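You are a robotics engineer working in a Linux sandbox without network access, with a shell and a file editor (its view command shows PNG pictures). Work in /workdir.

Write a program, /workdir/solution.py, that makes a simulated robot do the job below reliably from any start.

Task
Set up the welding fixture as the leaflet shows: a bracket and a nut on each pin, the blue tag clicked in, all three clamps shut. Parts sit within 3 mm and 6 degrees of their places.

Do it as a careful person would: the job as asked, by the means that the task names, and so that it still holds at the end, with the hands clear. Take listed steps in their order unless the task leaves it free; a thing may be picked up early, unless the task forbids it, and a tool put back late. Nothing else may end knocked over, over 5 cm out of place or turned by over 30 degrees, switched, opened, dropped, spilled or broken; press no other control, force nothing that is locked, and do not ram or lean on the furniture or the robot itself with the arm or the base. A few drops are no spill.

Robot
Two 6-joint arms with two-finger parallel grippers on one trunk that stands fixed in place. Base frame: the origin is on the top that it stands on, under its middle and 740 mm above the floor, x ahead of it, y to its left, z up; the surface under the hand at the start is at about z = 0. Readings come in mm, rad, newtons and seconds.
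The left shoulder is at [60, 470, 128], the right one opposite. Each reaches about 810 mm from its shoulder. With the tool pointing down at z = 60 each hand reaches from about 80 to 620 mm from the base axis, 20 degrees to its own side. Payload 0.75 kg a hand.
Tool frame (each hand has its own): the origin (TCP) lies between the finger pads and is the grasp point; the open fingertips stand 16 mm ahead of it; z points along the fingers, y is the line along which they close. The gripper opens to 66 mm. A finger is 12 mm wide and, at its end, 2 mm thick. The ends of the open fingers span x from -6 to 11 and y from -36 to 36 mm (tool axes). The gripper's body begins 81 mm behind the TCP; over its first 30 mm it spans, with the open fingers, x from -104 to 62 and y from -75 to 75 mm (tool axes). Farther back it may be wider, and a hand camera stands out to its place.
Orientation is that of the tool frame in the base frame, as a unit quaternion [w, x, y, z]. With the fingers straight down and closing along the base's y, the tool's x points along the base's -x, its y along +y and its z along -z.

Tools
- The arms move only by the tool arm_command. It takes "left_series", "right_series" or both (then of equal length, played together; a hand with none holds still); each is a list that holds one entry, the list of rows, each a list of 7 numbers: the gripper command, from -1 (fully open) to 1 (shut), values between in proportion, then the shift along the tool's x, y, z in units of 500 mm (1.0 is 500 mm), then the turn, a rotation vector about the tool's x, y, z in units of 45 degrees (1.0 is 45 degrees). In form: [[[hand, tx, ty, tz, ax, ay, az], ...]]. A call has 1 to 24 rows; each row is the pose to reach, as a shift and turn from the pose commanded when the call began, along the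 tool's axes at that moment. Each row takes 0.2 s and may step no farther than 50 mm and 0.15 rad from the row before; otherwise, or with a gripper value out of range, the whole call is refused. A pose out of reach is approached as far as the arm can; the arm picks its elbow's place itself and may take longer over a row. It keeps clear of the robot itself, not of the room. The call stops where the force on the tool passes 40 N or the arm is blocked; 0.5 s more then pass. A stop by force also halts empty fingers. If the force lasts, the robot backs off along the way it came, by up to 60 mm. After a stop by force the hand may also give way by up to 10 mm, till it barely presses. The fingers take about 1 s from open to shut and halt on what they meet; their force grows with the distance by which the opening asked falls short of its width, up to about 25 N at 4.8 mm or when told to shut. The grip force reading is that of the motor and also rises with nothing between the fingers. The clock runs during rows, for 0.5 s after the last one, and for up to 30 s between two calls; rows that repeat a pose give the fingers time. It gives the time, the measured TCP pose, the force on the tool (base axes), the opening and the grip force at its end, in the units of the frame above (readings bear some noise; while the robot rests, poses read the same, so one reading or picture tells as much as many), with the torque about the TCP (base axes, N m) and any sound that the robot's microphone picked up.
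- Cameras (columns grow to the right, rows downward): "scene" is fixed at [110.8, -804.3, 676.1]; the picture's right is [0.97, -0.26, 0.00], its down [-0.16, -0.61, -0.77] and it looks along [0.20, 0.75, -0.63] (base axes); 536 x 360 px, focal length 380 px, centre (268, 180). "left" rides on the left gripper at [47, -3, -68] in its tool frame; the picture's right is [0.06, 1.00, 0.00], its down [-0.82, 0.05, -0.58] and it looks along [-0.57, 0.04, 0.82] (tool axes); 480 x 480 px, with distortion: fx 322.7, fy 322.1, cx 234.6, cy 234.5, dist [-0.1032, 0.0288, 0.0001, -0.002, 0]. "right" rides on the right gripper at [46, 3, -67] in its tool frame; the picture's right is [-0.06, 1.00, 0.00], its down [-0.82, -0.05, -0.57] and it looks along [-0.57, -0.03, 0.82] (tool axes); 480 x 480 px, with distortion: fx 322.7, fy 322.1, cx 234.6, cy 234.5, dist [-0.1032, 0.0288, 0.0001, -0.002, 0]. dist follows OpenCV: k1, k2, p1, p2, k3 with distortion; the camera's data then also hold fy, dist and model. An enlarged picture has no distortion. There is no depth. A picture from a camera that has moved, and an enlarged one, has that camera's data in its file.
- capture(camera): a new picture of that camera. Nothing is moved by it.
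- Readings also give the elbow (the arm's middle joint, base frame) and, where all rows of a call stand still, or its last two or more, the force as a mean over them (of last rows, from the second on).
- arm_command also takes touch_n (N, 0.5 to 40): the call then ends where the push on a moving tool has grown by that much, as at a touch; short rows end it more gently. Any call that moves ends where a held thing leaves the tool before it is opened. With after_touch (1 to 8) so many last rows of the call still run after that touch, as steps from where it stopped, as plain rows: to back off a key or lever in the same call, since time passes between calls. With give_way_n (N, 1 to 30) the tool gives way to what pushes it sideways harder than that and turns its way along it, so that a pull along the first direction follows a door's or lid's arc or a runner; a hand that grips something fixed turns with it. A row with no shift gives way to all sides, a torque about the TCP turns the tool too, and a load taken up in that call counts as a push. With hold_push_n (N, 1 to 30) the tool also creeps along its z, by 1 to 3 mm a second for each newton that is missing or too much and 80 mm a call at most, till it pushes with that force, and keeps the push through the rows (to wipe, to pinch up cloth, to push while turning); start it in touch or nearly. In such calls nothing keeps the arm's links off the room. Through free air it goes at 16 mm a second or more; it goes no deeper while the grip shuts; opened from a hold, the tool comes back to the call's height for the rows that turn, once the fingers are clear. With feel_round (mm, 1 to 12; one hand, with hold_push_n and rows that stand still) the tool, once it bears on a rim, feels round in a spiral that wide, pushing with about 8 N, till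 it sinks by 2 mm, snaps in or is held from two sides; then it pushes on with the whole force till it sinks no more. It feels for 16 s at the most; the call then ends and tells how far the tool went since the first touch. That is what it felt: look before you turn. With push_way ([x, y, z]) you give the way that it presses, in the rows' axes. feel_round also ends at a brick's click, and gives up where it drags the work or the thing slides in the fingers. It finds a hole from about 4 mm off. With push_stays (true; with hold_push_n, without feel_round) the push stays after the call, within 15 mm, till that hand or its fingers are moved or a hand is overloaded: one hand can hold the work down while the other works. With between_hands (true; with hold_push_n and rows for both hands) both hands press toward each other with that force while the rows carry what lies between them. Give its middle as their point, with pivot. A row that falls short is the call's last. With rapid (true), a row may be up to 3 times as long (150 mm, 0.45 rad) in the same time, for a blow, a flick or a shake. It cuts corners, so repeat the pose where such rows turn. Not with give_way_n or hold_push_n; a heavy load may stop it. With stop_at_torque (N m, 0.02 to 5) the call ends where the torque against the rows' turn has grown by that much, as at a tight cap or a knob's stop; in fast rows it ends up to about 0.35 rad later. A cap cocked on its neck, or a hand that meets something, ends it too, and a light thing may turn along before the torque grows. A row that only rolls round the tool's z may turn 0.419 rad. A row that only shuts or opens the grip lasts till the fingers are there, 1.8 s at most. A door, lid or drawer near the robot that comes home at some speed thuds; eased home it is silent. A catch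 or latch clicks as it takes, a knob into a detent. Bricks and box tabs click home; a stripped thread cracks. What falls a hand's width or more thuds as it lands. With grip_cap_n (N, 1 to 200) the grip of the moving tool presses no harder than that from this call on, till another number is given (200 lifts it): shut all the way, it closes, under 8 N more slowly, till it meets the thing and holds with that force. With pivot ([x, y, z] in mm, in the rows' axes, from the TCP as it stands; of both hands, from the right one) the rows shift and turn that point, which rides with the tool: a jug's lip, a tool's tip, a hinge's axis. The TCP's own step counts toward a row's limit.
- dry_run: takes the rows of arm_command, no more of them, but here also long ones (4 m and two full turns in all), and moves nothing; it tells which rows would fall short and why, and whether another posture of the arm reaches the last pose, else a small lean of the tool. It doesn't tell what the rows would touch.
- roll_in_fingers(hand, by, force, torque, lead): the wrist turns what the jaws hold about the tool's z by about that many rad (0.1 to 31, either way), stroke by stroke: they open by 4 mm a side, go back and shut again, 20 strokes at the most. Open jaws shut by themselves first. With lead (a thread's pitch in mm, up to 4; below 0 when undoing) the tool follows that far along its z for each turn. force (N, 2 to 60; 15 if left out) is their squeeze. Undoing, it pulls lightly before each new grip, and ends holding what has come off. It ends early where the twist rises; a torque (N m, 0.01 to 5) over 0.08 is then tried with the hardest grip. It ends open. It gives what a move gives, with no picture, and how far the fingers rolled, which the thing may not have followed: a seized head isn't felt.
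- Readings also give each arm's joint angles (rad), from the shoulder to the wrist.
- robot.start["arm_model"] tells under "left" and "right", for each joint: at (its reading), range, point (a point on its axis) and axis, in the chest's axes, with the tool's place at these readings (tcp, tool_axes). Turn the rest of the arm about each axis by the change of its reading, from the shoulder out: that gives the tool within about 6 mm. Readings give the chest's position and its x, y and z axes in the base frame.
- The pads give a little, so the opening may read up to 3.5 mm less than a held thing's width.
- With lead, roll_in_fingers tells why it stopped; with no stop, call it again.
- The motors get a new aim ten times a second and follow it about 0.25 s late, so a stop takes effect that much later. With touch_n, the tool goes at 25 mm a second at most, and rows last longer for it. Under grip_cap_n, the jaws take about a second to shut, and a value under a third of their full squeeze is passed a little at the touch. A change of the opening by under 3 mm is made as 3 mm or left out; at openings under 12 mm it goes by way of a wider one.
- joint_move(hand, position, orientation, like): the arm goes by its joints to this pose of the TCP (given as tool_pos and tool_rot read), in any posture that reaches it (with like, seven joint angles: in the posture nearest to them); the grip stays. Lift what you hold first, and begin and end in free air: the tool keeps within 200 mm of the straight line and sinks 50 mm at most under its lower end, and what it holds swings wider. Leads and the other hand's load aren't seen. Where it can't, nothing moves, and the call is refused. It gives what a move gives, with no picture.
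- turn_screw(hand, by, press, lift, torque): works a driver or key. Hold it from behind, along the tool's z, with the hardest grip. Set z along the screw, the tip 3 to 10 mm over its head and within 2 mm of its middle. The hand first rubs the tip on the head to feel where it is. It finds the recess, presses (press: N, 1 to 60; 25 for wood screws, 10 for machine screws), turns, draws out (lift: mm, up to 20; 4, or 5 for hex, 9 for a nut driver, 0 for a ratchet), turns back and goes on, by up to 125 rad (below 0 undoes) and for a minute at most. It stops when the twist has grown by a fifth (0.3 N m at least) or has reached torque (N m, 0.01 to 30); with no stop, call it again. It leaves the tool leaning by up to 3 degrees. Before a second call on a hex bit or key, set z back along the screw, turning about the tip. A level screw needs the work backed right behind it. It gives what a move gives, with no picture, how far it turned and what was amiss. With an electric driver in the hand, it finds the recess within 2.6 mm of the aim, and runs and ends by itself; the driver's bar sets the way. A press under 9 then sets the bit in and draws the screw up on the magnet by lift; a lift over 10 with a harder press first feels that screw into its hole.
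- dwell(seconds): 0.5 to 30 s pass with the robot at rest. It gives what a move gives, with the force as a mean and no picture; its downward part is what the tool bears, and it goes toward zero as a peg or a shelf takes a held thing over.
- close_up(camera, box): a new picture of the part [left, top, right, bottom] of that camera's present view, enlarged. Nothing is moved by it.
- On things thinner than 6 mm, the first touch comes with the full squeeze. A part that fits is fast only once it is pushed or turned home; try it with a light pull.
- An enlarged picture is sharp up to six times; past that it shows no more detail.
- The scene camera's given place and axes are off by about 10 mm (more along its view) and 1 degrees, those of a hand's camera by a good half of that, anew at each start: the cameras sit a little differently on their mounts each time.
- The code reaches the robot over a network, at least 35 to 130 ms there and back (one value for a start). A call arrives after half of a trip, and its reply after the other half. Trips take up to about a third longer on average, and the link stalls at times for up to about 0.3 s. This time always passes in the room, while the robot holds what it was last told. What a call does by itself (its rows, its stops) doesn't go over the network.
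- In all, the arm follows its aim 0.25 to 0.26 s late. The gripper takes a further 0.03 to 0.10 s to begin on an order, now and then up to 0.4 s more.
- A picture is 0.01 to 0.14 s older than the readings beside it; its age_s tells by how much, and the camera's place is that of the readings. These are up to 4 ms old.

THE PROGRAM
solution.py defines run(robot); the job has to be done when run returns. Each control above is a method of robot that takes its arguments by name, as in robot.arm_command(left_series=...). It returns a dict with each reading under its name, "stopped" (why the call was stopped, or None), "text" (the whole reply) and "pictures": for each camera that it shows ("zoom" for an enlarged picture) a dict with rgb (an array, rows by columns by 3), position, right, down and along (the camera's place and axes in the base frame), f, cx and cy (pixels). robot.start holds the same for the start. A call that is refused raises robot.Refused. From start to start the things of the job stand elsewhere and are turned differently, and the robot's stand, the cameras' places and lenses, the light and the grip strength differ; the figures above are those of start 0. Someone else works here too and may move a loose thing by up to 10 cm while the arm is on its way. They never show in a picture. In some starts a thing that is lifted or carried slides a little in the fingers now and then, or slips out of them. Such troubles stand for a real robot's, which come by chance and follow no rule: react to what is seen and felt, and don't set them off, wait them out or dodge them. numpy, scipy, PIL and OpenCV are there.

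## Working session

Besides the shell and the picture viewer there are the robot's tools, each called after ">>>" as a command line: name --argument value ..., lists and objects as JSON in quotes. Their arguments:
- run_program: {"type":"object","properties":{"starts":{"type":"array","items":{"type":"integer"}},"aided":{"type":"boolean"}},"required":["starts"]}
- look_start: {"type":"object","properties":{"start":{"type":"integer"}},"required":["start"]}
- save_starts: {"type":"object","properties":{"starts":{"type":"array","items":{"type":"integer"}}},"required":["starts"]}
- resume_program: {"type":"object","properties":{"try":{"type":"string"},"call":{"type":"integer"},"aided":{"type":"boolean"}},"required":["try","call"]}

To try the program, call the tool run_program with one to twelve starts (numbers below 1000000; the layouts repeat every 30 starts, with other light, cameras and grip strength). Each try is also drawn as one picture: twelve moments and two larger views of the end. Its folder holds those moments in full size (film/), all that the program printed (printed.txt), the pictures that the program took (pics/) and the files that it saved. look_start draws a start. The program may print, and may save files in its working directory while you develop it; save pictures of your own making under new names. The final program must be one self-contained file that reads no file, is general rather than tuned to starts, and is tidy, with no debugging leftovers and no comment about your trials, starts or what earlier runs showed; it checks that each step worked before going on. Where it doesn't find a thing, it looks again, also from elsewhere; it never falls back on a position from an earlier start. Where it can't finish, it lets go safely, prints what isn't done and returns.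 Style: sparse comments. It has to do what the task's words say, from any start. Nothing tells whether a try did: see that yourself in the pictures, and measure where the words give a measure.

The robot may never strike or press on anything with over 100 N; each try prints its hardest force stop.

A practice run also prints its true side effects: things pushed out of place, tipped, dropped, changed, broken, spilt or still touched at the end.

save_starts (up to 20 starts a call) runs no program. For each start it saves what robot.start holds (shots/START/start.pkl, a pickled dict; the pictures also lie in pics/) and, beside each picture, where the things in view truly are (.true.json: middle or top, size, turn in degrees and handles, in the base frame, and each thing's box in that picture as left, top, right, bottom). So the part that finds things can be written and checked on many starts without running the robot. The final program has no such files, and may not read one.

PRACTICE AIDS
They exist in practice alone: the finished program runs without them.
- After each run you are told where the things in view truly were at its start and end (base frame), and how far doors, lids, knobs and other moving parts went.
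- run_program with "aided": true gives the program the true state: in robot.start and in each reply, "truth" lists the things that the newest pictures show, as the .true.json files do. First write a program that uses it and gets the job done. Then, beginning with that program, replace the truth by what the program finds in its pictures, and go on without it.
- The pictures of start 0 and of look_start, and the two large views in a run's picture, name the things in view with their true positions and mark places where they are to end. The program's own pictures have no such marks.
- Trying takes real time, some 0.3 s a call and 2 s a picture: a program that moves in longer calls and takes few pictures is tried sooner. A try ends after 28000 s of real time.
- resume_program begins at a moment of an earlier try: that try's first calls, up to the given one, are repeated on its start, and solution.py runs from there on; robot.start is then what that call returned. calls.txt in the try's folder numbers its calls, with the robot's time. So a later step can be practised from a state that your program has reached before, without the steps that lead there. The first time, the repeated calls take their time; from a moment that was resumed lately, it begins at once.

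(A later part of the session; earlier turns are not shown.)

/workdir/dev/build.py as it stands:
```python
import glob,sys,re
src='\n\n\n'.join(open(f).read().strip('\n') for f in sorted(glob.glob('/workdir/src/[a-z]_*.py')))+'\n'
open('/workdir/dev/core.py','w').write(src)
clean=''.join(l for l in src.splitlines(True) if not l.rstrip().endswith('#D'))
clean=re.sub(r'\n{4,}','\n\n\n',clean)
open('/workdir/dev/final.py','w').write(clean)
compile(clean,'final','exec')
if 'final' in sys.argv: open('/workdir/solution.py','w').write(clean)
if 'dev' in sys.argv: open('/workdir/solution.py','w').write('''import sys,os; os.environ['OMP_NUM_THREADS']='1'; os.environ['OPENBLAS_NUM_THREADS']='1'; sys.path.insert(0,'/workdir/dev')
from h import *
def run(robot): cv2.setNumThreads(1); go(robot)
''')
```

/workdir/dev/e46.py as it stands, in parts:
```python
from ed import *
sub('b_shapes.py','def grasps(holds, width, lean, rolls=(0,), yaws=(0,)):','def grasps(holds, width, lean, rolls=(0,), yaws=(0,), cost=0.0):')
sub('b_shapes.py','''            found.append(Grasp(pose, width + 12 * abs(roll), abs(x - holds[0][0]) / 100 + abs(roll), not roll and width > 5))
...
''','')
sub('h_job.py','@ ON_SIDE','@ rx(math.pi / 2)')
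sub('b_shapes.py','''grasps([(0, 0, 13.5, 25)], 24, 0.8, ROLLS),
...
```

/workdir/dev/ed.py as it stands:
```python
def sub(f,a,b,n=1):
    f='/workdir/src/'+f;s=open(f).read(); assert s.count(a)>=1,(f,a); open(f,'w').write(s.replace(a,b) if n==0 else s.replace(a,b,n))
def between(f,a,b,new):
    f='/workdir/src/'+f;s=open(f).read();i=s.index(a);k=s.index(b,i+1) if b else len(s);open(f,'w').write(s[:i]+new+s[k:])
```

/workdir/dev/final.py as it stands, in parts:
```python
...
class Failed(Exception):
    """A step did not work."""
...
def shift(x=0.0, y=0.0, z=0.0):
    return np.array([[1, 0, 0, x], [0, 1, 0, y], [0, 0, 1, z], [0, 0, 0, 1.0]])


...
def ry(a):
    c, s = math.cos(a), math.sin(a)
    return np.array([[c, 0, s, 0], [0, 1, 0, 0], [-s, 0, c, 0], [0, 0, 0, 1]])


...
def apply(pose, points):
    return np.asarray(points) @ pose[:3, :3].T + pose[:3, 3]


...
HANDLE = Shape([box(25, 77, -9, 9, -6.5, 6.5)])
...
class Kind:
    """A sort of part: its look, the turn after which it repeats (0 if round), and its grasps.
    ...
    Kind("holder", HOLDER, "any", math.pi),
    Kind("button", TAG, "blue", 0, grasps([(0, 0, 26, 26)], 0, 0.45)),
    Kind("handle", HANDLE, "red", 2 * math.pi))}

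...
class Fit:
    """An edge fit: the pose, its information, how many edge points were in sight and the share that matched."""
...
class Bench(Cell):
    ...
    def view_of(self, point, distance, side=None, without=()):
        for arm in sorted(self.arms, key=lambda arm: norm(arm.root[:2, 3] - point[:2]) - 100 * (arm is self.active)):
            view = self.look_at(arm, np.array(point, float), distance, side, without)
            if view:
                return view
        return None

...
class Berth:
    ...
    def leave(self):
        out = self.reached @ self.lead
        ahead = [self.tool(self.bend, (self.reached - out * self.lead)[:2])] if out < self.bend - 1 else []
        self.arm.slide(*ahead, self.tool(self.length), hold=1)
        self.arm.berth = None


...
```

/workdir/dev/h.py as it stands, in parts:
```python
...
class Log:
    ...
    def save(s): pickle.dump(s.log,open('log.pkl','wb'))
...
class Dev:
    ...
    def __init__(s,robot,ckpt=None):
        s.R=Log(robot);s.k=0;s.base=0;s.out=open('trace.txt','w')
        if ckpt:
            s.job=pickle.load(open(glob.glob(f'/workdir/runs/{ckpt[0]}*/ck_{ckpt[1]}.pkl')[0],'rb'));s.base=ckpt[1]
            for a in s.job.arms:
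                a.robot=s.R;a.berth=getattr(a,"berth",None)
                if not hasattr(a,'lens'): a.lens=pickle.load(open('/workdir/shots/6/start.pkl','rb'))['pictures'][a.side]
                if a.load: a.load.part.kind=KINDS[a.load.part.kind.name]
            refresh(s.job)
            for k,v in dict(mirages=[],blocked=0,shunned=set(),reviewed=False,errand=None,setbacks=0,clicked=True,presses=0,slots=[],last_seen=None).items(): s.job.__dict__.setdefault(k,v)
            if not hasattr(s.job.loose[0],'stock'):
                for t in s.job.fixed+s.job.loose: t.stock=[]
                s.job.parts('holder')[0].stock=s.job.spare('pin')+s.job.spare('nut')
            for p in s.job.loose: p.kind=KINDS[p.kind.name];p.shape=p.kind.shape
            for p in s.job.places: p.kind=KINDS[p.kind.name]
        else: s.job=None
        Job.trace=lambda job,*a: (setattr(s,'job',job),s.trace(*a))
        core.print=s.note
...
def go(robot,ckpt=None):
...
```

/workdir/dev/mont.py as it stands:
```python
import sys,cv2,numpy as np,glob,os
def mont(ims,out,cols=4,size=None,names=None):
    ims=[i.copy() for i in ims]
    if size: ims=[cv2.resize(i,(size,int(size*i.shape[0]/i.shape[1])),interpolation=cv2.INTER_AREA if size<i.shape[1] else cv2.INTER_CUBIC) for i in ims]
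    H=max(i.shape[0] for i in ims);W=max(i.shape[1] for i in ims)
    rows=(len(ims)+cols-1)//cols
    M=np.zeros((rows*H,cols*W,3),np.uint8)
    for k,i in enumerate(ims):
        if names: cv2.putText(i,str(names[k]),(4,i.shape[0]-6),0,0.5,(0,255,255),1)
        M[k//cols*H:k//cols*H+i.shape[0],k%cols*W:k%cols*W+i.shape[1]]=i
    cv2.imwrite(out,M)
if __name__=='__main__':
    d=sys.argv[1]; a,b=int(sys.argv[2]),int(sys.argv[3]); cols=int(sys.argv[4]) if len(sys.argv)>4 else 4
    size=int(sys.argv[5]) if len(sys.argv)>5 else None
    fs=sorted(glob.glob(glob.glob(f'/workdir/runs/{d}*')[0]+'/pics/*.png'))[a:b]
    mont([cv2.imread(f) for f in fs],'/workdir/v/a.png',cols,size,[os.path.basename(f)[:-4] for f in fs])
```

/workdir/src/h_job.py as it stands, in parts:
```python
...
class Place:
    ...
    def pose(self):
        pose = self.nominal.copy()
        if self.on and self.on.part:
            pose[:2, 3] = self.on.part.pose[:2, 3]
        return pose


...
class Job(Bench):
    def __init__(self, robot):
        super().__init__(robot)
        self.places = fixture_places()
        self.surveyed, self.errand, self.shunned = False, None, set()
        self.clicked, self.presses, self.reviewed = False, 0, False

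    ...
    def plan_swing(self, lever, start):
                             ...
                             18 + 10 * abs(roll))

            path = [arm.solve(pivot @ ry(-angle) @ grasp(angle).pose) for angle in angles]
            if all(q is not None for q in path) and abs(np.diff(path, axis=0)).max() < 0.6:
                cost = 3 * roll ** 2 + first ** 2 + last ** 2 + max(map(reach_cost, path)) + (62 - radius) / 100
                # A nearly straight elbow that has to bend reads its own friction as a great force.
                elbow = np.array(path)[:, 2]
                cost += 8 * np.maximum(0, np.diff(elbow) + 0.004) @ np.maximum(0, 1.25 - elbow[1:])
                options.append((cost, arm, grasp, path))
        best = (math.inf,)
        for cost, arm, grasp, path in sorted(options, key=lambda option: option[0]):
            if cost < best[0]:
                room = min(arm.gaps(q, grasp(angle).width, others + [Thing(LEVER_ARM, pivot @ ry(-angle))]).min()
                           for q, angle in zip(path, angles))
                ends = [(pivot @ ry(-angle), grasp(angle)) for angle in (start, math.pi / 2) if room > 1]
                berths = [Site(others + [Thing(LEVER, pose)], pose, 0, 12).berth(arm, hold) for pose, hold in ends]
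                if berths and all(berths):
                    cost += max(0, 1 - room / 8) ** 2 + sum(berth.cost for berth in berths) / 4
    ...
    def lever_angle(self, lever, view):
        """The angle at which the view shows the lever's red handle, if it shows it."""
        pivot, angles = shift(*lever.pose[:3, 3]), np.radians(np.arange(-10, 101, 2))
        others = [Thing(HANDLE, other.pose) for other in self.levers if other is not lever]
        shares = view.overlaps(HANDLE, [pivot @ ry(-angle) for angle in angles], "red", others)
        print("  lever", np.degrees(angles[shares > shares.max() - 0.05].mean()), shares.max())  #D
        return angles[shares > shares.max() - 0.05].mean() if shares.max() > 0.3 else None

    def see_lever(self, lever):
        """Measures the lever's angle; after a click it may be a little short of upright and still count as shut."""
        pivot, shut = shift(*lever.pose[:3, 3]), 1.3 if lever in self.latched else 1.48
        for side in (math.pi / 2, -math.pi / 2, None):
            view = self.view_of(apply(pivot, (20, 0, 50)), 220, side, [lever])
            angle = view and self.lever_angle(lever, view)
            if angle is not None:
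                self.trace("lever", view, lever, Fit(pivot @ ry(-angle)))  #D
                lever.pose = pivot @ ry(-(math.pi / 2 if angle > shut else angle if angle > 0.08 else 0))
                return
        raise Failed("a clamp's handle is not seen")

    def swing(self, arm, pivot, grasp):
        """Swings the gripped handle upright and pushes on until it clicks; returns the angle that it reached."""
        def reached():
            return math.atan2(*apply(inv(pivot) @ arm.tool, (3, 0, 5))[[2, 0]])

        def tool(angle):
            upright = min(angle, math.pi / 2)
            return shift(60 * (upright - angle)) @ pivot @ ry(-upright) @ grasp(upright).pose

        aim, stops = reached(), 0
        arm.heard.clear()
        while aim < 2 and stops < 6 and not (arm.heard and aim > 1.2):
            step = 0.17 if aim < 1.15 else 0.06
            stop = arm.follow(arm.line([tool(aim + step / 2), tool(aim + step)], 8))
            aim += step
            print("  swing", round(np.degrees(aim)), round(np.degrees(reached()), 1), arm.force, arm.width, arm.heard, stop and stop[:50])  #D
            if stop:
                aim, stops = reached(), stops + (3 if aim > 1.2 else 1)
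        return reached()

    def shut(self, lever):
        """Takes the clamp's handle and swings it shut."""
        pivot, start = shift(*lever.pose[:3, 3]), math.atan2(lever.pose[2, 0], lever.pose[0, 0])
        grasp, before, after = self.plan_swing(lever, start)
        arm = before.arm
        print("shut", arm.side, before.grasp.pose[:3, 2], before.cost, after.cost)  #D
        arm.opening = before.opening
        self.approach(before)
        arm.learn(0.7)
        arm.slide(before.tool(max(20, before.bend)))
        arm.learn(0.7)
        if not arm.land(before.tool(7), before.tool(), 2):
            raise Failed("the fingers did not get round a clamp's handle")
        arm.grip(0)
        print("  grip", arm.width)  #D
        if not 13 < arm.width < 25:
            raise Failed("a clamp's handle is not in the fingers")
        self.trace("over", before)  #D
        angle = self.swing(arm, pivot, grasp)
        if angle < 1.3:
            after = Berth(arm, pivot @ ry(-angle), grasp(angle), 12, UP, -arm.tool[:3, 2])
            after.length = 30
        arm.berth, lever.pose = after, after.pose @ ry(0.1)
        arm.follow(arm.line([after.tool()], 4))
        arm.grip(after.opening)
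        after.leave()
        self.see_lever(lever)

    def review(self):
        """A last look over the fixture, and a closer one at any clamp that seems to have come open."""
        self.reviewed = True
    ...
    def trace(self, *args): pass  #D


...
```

```bash
cd /workdir/src; cat d_arm.py g_plan.py
```

```text
# ---------------------------------------------------------------- one arm

WIDEST = 66.0
# The soft joints trail their command: by sag and friction per N m of load, and by friction without load.
SAG = np.array([0, 3.0, 1.9, 0, 0, 0]) / 1000
LOAD_FRICTION = np.array([0, 2.0, 1.1, 0, 0, 0]) / 1000
FRICTION = np.array([2.0, 2.5, 2.5, 2.5, 3.5, 3.0]) / 1000
# Calibration: joint offsets, the camera's seat on its mount, the shoulder's place and tilt.
CALIBRATION_SPREAD = np.array([0.1, 0.02, 0.02, 0.04, 0.04, 0.04, 6, 6, 6, 0.01, 0.01, 0.01, 30, 30, 3, 0.012, 0.012])


class Arm:
    """Joint values are the motors' readings; poses are true ones, through the calibration."""

    def __init__(self, robot, side):
        self.robot, self.side = robot, side
        self.sign = 1 if side == "left" else -1
        self.joint_signs = np.array([-1, 1, 1, -1, 1, -1]) if side == "left" else np.ones(6)
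        self.shoulder = shift(60, 470 * self.sign, 128)
        self.heard = []
        self.note(robot.start)
        self.lens = robot.start["pictures"][side]
        self.given_mount = inv(self.shoulder @ forward(self.q)) @ camera_pose(self.lens)
        self.base_frame, self.sightings = np.eye(4), []
        self.set_calibration(0 * CALIBRATION_SPREAD)
        self.opening, self.aim = WIDEST, self.q
        self.lean, self.bias = np.zeros(6), np.zeros(6)
        self.command = self.shoulder @ forward(self.q)
        self.load, self.berth = None, None
        self.synced = False

    def note(self, reply):
        self.reply, self.width = reply, reply[self.side + "_gripper_width"]
        self.force = np.array(reply.get(self.side + "_mean force", reply[self.side + "_wrist_force"]))
        self.heard += [line for line in reply["text"].splitlines() if line.startswith("heard")]
        q = np.delete(reply[self.side + "_joint angles"], 2) * self.joint_signs
        pose = forward(q)
        pose[:3, 3] = reply[self.side + "_tool_pos"] - self.shoulder[:3, 3]
        finer = inverse(pose)
        self.q = finer if finer is not None and abs(finer - q).max() < 0.01 else q

    def set_calibration(self, values):
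        self.calibration, self.offsets = values, values[:6]
        self.mount = from_vector(values[6:12]) @ self.given_mount
        self.root = shift(*values[12:15]) @ self.base_frame @ self.shoulder @ rx(values[15]) @ ry(values[16])

    def calibrate(self):
        """Fits the calibration to all sightings of the plate; returns how many agree with it."""
        def misses(values):
            self.set_calibration(values)
            return np.array([weight @ to_vector(camera @ inv(self.tool_at(q) @ self.mount))
                             for q, camera, weight in self.sightings])

        values = self.calibration
        for turn in range(8):
            miss = misses(values)
            slopes = np.stack([(misses(values + step) - miss) / 1e-4 for step in np.eye(len(values)) * 1e-4], -1)
            squares = (miss ** 2).sum(1)
            weights = 1 / (1 + squares / max(15, 2 * np.median(squares))) ** 2 if turn > 2 else np.ones(len(miss))
            normal = np.einsum("nij,n,nik->jk", slopes, weights, slopes) + np.diag(CALIBRATION_SPREAD ** -2)
            values = values - np.linalg.solve(
                normal, np.einsum("nij,n,ni->j", slopes, weights, miss) + values / CALIBRATION_SPREAD ** 2)
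        return int(((misses(values) ** 2).sum(1) < 30).sum())

    def sight_plate(self, view, fit):
        scatter = np.linalg.inv(fit.information + 1e-6 * np.eye(6)) * 0.3 + np.diag([0.25] * 3 + [0.001] * 3) ** 2
        self.sightings.append((view.q, inv(fit.pose) @ view.camera, np.linalg.cholesky(np.linalg.inv(scatter)).T))

    def tool_at(self, q):
        return self.root @ forward(q + self.offsets)

    @property
    def tool(self):
        return self.tool_at(self.q)

    def solve(self, pose, slack=0.0):
        q = inverse(inv(self.root) @ pose)
        if q is None:
            return None
        q -= self.offsets
        return q if ((q > LOWEST - slack) & (q < HIGHEST + slack / 3)).all() else None

    def settle(self):
        for _ in range(4):
            before = self.tool
            self.note(self.robot.dwell(seconds=0.5))
            if norm((self.tool - before)[:3, 3]) < 0.6:
                break

    def look(self, points=None, margin=0.0):
        """A picture, enlarged to the points and a margin round them if they are given."""
        self.settle()
        if points is not None:
            local = apply(inv(self.tool @ self.mount), points)
            depth, lens = np.maximum(local[:, 2:], 20), self.lens
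            flat = np.clip(np.r_[(local[:, :2] - margin) / depth, (local[:, :2] + margin) / depth], -0.9, 0.9)
            flat *= 1 + lens["dist"][0] * (flat ** 2).sum(1, keepdims=True)
            size = len(lens["rgb"])
            pixels = np.clip(flat * lens["f"] + (lens["cx"], lens["cy"]), 0, size)
            side = max(size // 5, int(np.ptp(pixels, axis=0).max()))
            if side < 0.8 * size:
                left, top = np.clip((pixels.min(0) + pixels.max(0) - side) / 2, 0, size - side).astype(int).tolist()
                reply = self.robot.close_up(camera=self.side, box=[left, top, left + side, top + side])
                return View(reply["pictures"]["zoom"], self)
        return View(self.robot.capture(camera=self.side)["pictures"][self.side], self)

    def sync(self):
        """Makes the commanded pose known again after a stop; the hand must be in free air."""
        if not self.synced:
            x, y, z, w = Rotation.from_matrix(self.command[:3, :3]).as_quat()
            self.note(self.robot.joint_move(hand=self.side, position=self.command[:3, 3].tolist(),
                                            orientation=[w, x, y, z], like=self.reply[self.side + "_joint angles"]))
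            self.synced = True

    def commands(self, path):
        for q in path:
            self.lean = np.clip(self.lean + (q - self.aim) / 0.002, -1, 1)
            self.aim = q
            load = weight_torques(q)
            yield self.shoulder @ forward(q + self.bias - SAG * load + self.lean * (FRICTION + LOAD_FRICTION * abs(load)))

    def series(self, poses):
        moves = [to_vector(inv(self.command) @ pose) / np.repeat([500, math.pi / 4], 3) for pose in poses]
        return {self.side + "_series": [[[1 - 2 * self.opening / WIDEST, *move.tolist()] for move in moves]]}

    def allows(self, path):
        """Whether the robot's own guard lets the hand go this way close to the arm's foot, with some to spare."""
        poses = [forward(q) for q in [*np.linspace(self.aim, path[0], 5)[1:-1], *path]]
        poses = [self.shoulder @ shift(*-4 * pose[:2, 3] / norm(pose[:2, 3]), -3) @ pose for pose in poses]
        short = re.search(r"fall short: row ([\d, ]+)", self.robot.dry_run(**self.series(poses))["text"])
        return not short or int(short[1].split(",")[-1]) <= 3

    def send(self, poses, **options):
        """Plays commanded poses as rows; returns why the arm stopped, if it did."""
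        steps, last = [], self.command
        for pose in poses:
            move = to_vector(inv(last) @ pose)
            count = max(1, math.ceil(max(norm(move[:3]) / 48, norm(move[3:]) / 0.145)))
            steps += [last @ from_vector(move * (i + 1) / count) for i in range(count)]
            last = pose
        while steps:
            chunk, steps = steps[:24], steps[24:]
            self.note(self.robot.arm_command(**self.series(chunk), **options))
            self.command = chunk[-1]
            stop = self.reply["stopped"] or ("hand out of reach" in self.reply["text"] and "a pose is out of reach")
            if stop:
                self.command, self.aim, self.synced = self.shoulder @ forward(self.q), self.q, False
                return stop
        return None

    def follow(self, path, hold=2, **options):
        return self.send(list(self.commands(list(path) + [path[-1]] * hold)), **options)

    def line(self, goals, step):
        """Joint values along straight lines from the present aim through the goals."""
        path = []
        for start, goal in zip([self.tool_at(self.aim), *goals], goals):
            move = to_vector(inv(start) @ goal)
            count = max(1, math.ceil(max(norm(move[:3]) / step, norm(move[3:]) / 0.06)))
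            path += [self.solve(start @ from_vector(move * (i + 1) / count), slack=0.12) for i in range(count)]
        if any(q is None for q in path):
            raise Failed("a pose is out of reach")
        return path

    def slide(self, *goals, step=8.0, hold=2, **options):
        stop = self.follow(self.line(goals, step), hold, **options)
        if stop:
            raise Failed(stop)

    def learn(self, gain=1.0):
        """Takes what the arm falls short of its aim into the next commands."""
        self.bias = np.clip(self.bias + gain * (self.aim - self.q), -0.03, 0.03)

    def land(self, near, goal, tolerance):
        """Comes to the goal from a pose near it, again while it ends too far off; tells whether it got there."""
        for attempt in range(5):
            if attempt:
                self.learn(0.5)
            self.slide(near, *[near] * bool(attempt), goal, step=4, hold=3)
            miss, back = (self.tool - goal)[:3, 3], (near - goal)[:3, 3]
            print("  land", miss, self.force)  #D
            if norm(miss) < tolerance * min(1 + attempt / 2.5, 2.2):
                return True
            if miss @ back / norm(back) > 6:
                break
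        return False

    def grip(self, opening):
        self.opening = float(np.clip(opening, 0, WIDEST))
        self.send([self.command] * 2)

    def body(self, q, opening):
        """Points on the hand and the forearm, and the room that each needs."""
        frames = links(q + self.offsets)
        hand = np.concatenate([BODY_CLOUD] + [cloud + (0, side * opening / 2, 0) for side, cloud in FINGER_CLOUDS.items()])
        forearm = apply(self.root @ frames[1], np.outer(np.linspace(0, FOREARM, 11), (1, 0, 0)))
        return (np.r_[apply(self.tool_at(q), hand), forearm],
                np.r_[np.clip((8 - hand[:, 2]) / 20, 0, 4), np.full(len(forearm), 40)])

    def gaps(self, q, opening, things):
        """Spare room between the arm and the table, its own upper arm, the guarded zone round its foot and each thing."""
        points, needed = self.body(q, opening)
        elbow = apply(self.root @ links(q + self.offsets)[0], ELBOW) - self.root[:3, 3]
        hand = points[:-11] - self.root[:3, 3]
        own = norm(hand - np.clip(hand @ elbow / UPPER_ARM ** 2, 0, 1)[:, None] * elbow).min() - 55
        zone = Thing(ARM_ZONE, shift(*self.root[:2, 3]))
        return np.r_[(points[:, 2] - needed).min(), own, gaps([zone] + things, points, needed)]



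# ---------------------------------------------------------------- choosing arm and grasp

UP = np.array([0, 0, 1.0])
FAN = [point for radius in (0.25, 0.6, 1.2) for point in ring(radius, 1, sides=8)[:-1]]
SIDESTEPS = [point for radius in (20, 36, 54) for point in ring(radius, 3 + radius / 8, sides=12)[:-1]]
RELAY_COST = 1.2


class Berth:
    """A part's pose, the grasp on it, and the way out from there: by the step lead, then on along way, length in all."""

    def __init__(self, arm, pose, grasp, spare, lead, way):
        self.arm, self.pose, self.grasp, self.opening = arm, pose, grasp, min(grasp.width + spare, WIDEST)
        self.bend, self.lead, self.way = norm(lead), lead / norm(lead), way / norm(way)
        self.length, self.cost = 0.0, 0.0

    def tool(self, out=0.0, aside=(0, 0)):
        offset = self.lead * min(out, self.bend) + self.way * max(0, out - self.bend) + (*aside, 0)
        return shift(*offset) @ self.pose @ self.grasp.pose

    @property
    def reached(self):
        """Where the held part is, counted from its pose."""
        return (self.arm.tool @ inv(self.grasp.pose) - self.pose)[:3, 3]

    def centre_on(self, guide):
        if guide:
            self.pose = shift(*(guide.pose - self.pose)[:2, 3]) @ self.pose

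    def leave(self):
        out = self.reached @ self.lead
        ahead = [self.tool(self.bend, (self.reached - out * self.lead)[:2])] if out < self.bend - 1 else []
        self.arm.slide(*ahead, self.tool(self.length), hold=1)
        self.arm.berth = None


class Site:
    """Where a part of some kind is taken or left, or the bare hand works, and the ways to reach in there.

    The fingers open by spare beyond the part; a thorough site tries more turns and more ways out.
    """

    def __init__(self, things, pose, depth, spare, kind=None, thorough=False):
        self.kind, self.pose, self.depth, self.spare, self.thorough = kind, pose, depth, spare, thorough
        self.things = [thing for thing in things
                       if norm(apply(thing.pose, thing.shape.centre) - pose[:3, 3]) < thing.shape.radius + 520]
        self.rises = [depth + 7] if depth else [3, 28]
        self.grace = np.maximum(3, 3 - gaps(self.things, apply(pose, kind.cloud))) if kind else None
        step = (kind.period or math.pi / (36 if thorough else 12)) if kind else 2 * math.pi
        flips = kind.flips if kind and pose[2, 2] < 0.9 else [np.eye(4)]
        self.spins = [pose @ flip @ rz(angle) for flip in flips for angle in np.arange(0, 6.28, step)]
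        self.reached, self.checked = {}, {}

    def reachable(self, arm, grasp):
        """Cost and pose of each turn of the part that the arm reaches with the grasp."""
        if (arm, grasp) not in self.reached:
            found, lying = [], self.kind and self.pose[2, 2] < 0.9
            for pose in self.spins:
                tool = pose @ grasp.pose
                q = None if lying and abs(tool[2, 1]) > 0.1 else arm.solve(tool)
                if q is not None:
                    lean = math.acos(min(1, -tool[2, 2]))
                    found.append((2 * lean ** 2 + reach_cost(q) + 0.03 * abs(q[3]) + 0.01 * abs(q[5]) + grasp.cost, pose))
            self.reached[arm, grasp] = sorted(found, key=lambda entry: entry[0])
        return self.reached[arm, grasp]

    def berth(self, arm, grasp):
        if (arm, grasp) not in self.checked:
            best = None
            for cost, pose in self.reachable(arm, grasp):
                back = -(pose @ grasp.pose)[:3, 2]
                leads = np.outer(self.rises, UP)
                ways = [(leads[0], UP), *itertools.product(leads, (back, back + (-0.5, 0, 0), back * (3, 3, 1)))]
                if self.thorough:
                    ways += [(leads[0], way) for way in FAN] + [(lead, back) for lead in SIDESTEPS]
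                for extra, (lead, way) in enumerate(ways):
                    least = cost + 0.03 * min(extra, 7)
                    if best and least >= best.cost:
                        break
                    berth = Berth(arm, pose, grasp, self.spare, lead, way)
                    berth.cost = least + self.clear(berth)
                    if berth.cost < (best.cost if best else math.inf):
                        best = berth
                    if not extra and berth.length < self.rises[0]:
                        break
            self.checked[arm, grasp] = best
        return self.checked[arm, grasp]

    def clear(self, berth, least=0.5):
        """Follows the way out until the hand is well clear, which sets its length; returns what its tightness costs."""
        arm, bend, path, tightest, guarded = berth.arm, berth.bend, [], ROOMY, ROOMY
        own = [Thing(self.kind.shape, berth.pose)] if self.kind else []
        for out in [*np.linspace(0, bend, 2 + int(bend / 12)), *np.arange(bend + 11, bend + 135, 11)]:
            q = arm.solve(berth.tool(out))
            if q is None:
                break
            table, upper_arm, zone, *rooms = arm.gaps(q, berth.opening, self.things + own)
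            if own:
                rooms[-1] = 3 * rooms[-1] + 2
            if own and out > self.rises[0]:
                rooms.extend(gaps(self.things, apply(berth.tool(out) @ inv(berth.grasp.pose), self.kind.cloud)) + self.grace)
            room = min(3 * table, upper_arm, zone + 8, *rooms)
            if room < least:
                break
            path.append(q)
            berth.length, tightest, guarded = out, min(tightest, room), min(guarded, zone)
            if out >= max(45, bend + 15) and min(room, zone) > 13:
                if guarded > 16 or arm.allows(path[::-1]):
                    squeeze = (1.8 if self.thorough else 0.6) * max(0, 1 - tightest / 6) ** 2
                    return squeeze + max(0, 16 - guarded) / 40 + reach_cost(q) / 2
                berth.length = 0
                break
        return math.inf


def best_transfer(arms, choice, sites, limit=math.inf):
    """The cheapest berths, one at each site, with one arm and one grasp of the choice, and their cost."""
    options = [(sum(site.reachable(arm, grasp)[0][0] for site in sites), arm, grasp)
               for arm, grasp in itertools.product(arms, choice) if all(site.reachable(arm, grasp) for site in sites)]
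    best = None
    for least, arm, grasp in sorted(options, key=lambda option: option[0]):
        if least < limit and all(site.berth(arm, grasp) for site in sites):
            berths = [site.berth(arm, grasp) for site in sites]
            if sum(berth.cost for berth in berths) < limit:
                limit, best = sum(berth.cost for berth in berths), berths
    return limit, best
```

```bash
cd /workdir/dev; python3 - <<'EOF'
from ed import *
between('h_job.py','''    def see_lever(''','''    def swing(''','''    def see_lever(self, lever):
        """Measures the lever's angle and tells whether it is shut; after a click, a rougher measure will do."""
        pivot, least = shift(*lever.pose[:3, 3]), 1.3 if self.latched.get(lever) else 1.48
        for side in (math.pi / 2, -math.pi / 2, None):
            view = self.view_of(apply(pivot, (20, 0, 50)), 220, side, [lever])
            angle = view and self.lever_angle(lever, view)
            if angle is not None:
                self.trace("lever", view, lever, Fit(pivot @ ry(-angle)))  #D
                lever.pose = pivot @ ry(-(math.pi / 2 if angle > least else angle if angle > 0.08 else 0))
                return angle > least
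        raise Failed("a clamp's handle is not seen")

''')
sub('h_job.py','''swings it shut."""
        pivot,''','''swings it shut."""
        if self.setbacks and self.see_lever(lever):
            return
        pivot,''')
sub('h_job.py','''        angle = self.swing(arm, pivot, grasp)
''','''        angle = self.swing(arm, pivot, grasp)
        self.latched[lever] = any("click" in sound for sound in arm.heard)
''')
sub('h_job.py','''        after.leave()
        self.see_lever(lever)
''','''        after.leave()
        if not self.see_lever(lever):
            raise Failed("a clamp is not shut")
        self.setbacks = 0
''')
sub('h_job.py','''self.clicked, self.presses, self.reviewed = False, 0, False''','''self.clicked, self.presses, self.latched, self.reviewed = False, 0, {}, False''')
sub('h_job.py','''                options.append((cost, arm, grasp, path))
''','''                options.append((cost + self.chance.uniform(0, 0.15 * self.setbacks), arm, grasp, path))
''')
sub('b_shapes.py','''0, 0.45)),
    Kind("handle", HANDLE, "red", 2 * math.pi))}''','''0, 0.45)))}''')
s=open('h.py').read().replace("dict(mirages=[],","dict(latched={},mirages=[],");open('h.py','w').write(s)
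EOF
python3 build.py && python3 names.py final.py; grep -n "ckpt step" ../runs/057_start122/trace.txt | tail -14 | head -6; cat ../solution.py
```

```text
unused globals ['__doc__', 'run']
attrs never read []
attrs never set []
long lines [] lines 2043
338:687 ckpt step
357:712 ckpt step
374:734 ckpt step
392:756 ckpt step
410:781 ckpt step
419:787 ckpt step
import sys,os; os.environ['OMP_NUM_THREADS']='1'; os.environ['OPENBLAS_NUM_THREADS']='1'; sys.path.insert(0,'/workdir/dev')
from h import *
def run(robot): cv2.setNumThreads(1); go(robot)
```

```bash
cd /workdir; cat > solution.py <<'EOF'
import sys,os; os.environ['OMP_NUM_THREADS']='1'; os.environ['OPENBLAS_NUM_THREADS']='1'; sys.path.insert(0,'/workdir/dev')
from h import *
def run(robot): cv2.setNumThreads(1); go(robot,('057_start122',787))
EOF
```

```text
(no output)
```

>>> resume_program --try "057_start122" --call 787

```text
start 122: the program ran to its end; ended at 1258 s after 16 calls; force stops 0; side effects: none; picture: runs/058_start122/film.png
truly, at the start (base frame, mm): copper electrode middle [153.0, -367.0, 15.0], turned -147.0 degrees; black locating pin middle [249.0, -272.0, 31.0], turned -114.0 degrees; white rest block middle [542.0, -411.0, 21.0], turned 10.0 degrees; bracket blank middle [174.0, 325.0, 17.0], turned -101.0 degrees; weld nut middle [263.0, -239.0, 24.0], turned -114.0 degrees; copper electrode middle [266.0, -391.0, 15.0], turned 103.0 degrees; black locating pin middle [304.0, -296.0, 31.0], turned -114.0 degrees; white rest block middle [295.0, -495.0, 21.0], turned 36.0 degrees; bracket blank middle [276.0, 279.0, 17.0], turned -94.0 degrees; weld nut middle [318.0, -263.0, 24.0], turned -114.0 degrees; copper electrode middle [438.0, -257.0, 15.0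], turned 67.0 degrees; black locating pin middle [359.0, -320.0, 31.0], turned -114.0 degrees; white rest block middle [153.0, -229.0, 21.0], turned -30.0 degrees; bracket blank middle [522.0, 299.0, 17.0], turned 160.0 degrees; weld nut middle [373.0, -287.0, 24.0], turned -114.0 degrees; blue data tag middle [342.0, -404.0, 13.0], turned -59.0 degrees
truly, at the end (base frame, mm): white rest block middle [371.0, 1.0, 29.0], turned -90.0 degrees; bracket blank middle [310.0, 1.0, 55.0], turned -180.0 degrees; white rest block middle [370.0, -100.0, 29.0], turned -90.0 degrees; bracket blank middle [309.0, -99.0, 55.0], turned 179.0 degrees; weld nut middle [295.0, 0.0, 45.0], turned -90.0 degrees; white rest block middle [370.0, 101.0, 29.0], turned 90.0 degrees; bracket blank middle [309.0, 100.0, 55.0], turned 180.0 degrees; blue data tag middle [233.0, -50.0, 21.0], turned -17.0 degrees; pin and nut holder middle [309.0, -281.0, 13.0], turned -113.0 degrees; left red clamp middle [414.0, 100.0, 93.0], turned to 0.0 degrees (shut 0.0, open 90.0); right red clamp middle [414.0, -100.0, 93.0], turned to -0.0 degrees (shut 0.0, open 90.0)
truly, parts that move: left red clamp turns from 0 (shut) to 90 (open) degrees: 0 at the start, 0 to 0 on the way, 0 at the end; right red clamp turns from 0 (shut) to 90 (open) degrees: -0 at the start, -0 to -0 on the way, -0 at the end
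793 trouble: a clamp's handle is not in the fingers
[]
```

```bash
cd /workdir; grep -v ckpt runs/058_start122/trace.txt | cut -c1-120; python3 -c "
from PIL import Image
im=Image.open('runs/058_start122/film.png');print(im.size)
w,h=im.size
im.crop((0,int(h*0.58),w,h)).save('v/a.png')"
```

```text
787 shut left [-0.4 -0.1 -0.9] 0.3588399852389803 0.35158566979351386
791   land [-0.2 0.9 -2.5] [-2.2 1.9 1.9]
792   land [-0.8 1.6 0.1] [-1.3 0.7 2.0]
793   grip 11.3
793 trouble: a clamp's handle is not in the fingers
801   lever 88.0 0.6875784190715182
801 #1 lever  l [0.0 0.0 0.0 0.0 -43.2 0.0] 0 0.00 None x1.0
(1280, 1000)
```

View /workdir/v/a.png

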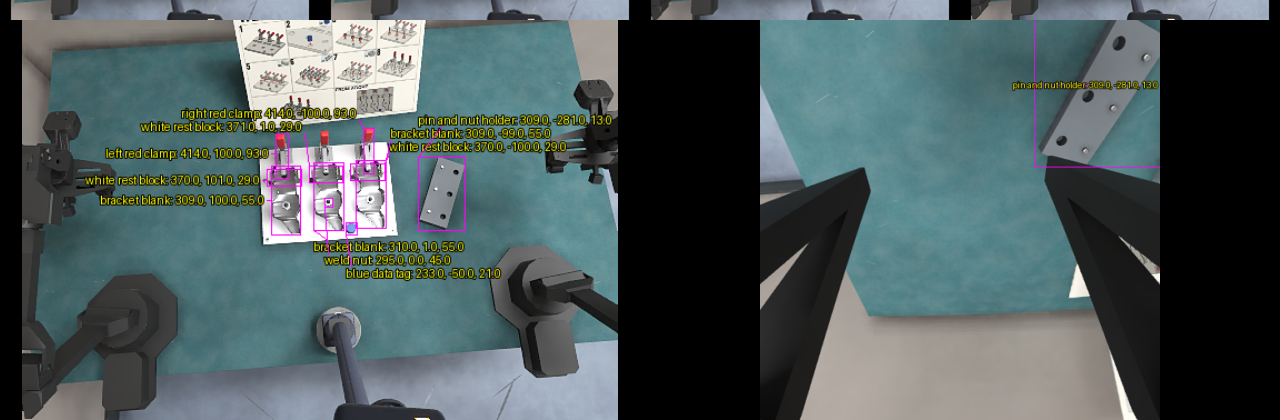

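```bash
cd /workdir/dev; python3 build.py dev; cat ../solution.py; rm -rf /workdir/src_bak_1400; cp -r /workdir/src /workdir/src_bak_1400; df -h /workdir | tail -1; du -sh /workdir/runs
```

```text
import sys,os; os.environ['OMP_NUM_THREADS']='1'; os.environ['OPENBLAS_NUM_THREADS']='1'; sys.path.insert(0,'/workdir/dev')
from h import *
def run(robot): cv2.setNumThreads(1); go(robot)
/dev/vda        252G   29G   53G  35% /
27G	/workdir/runs
```

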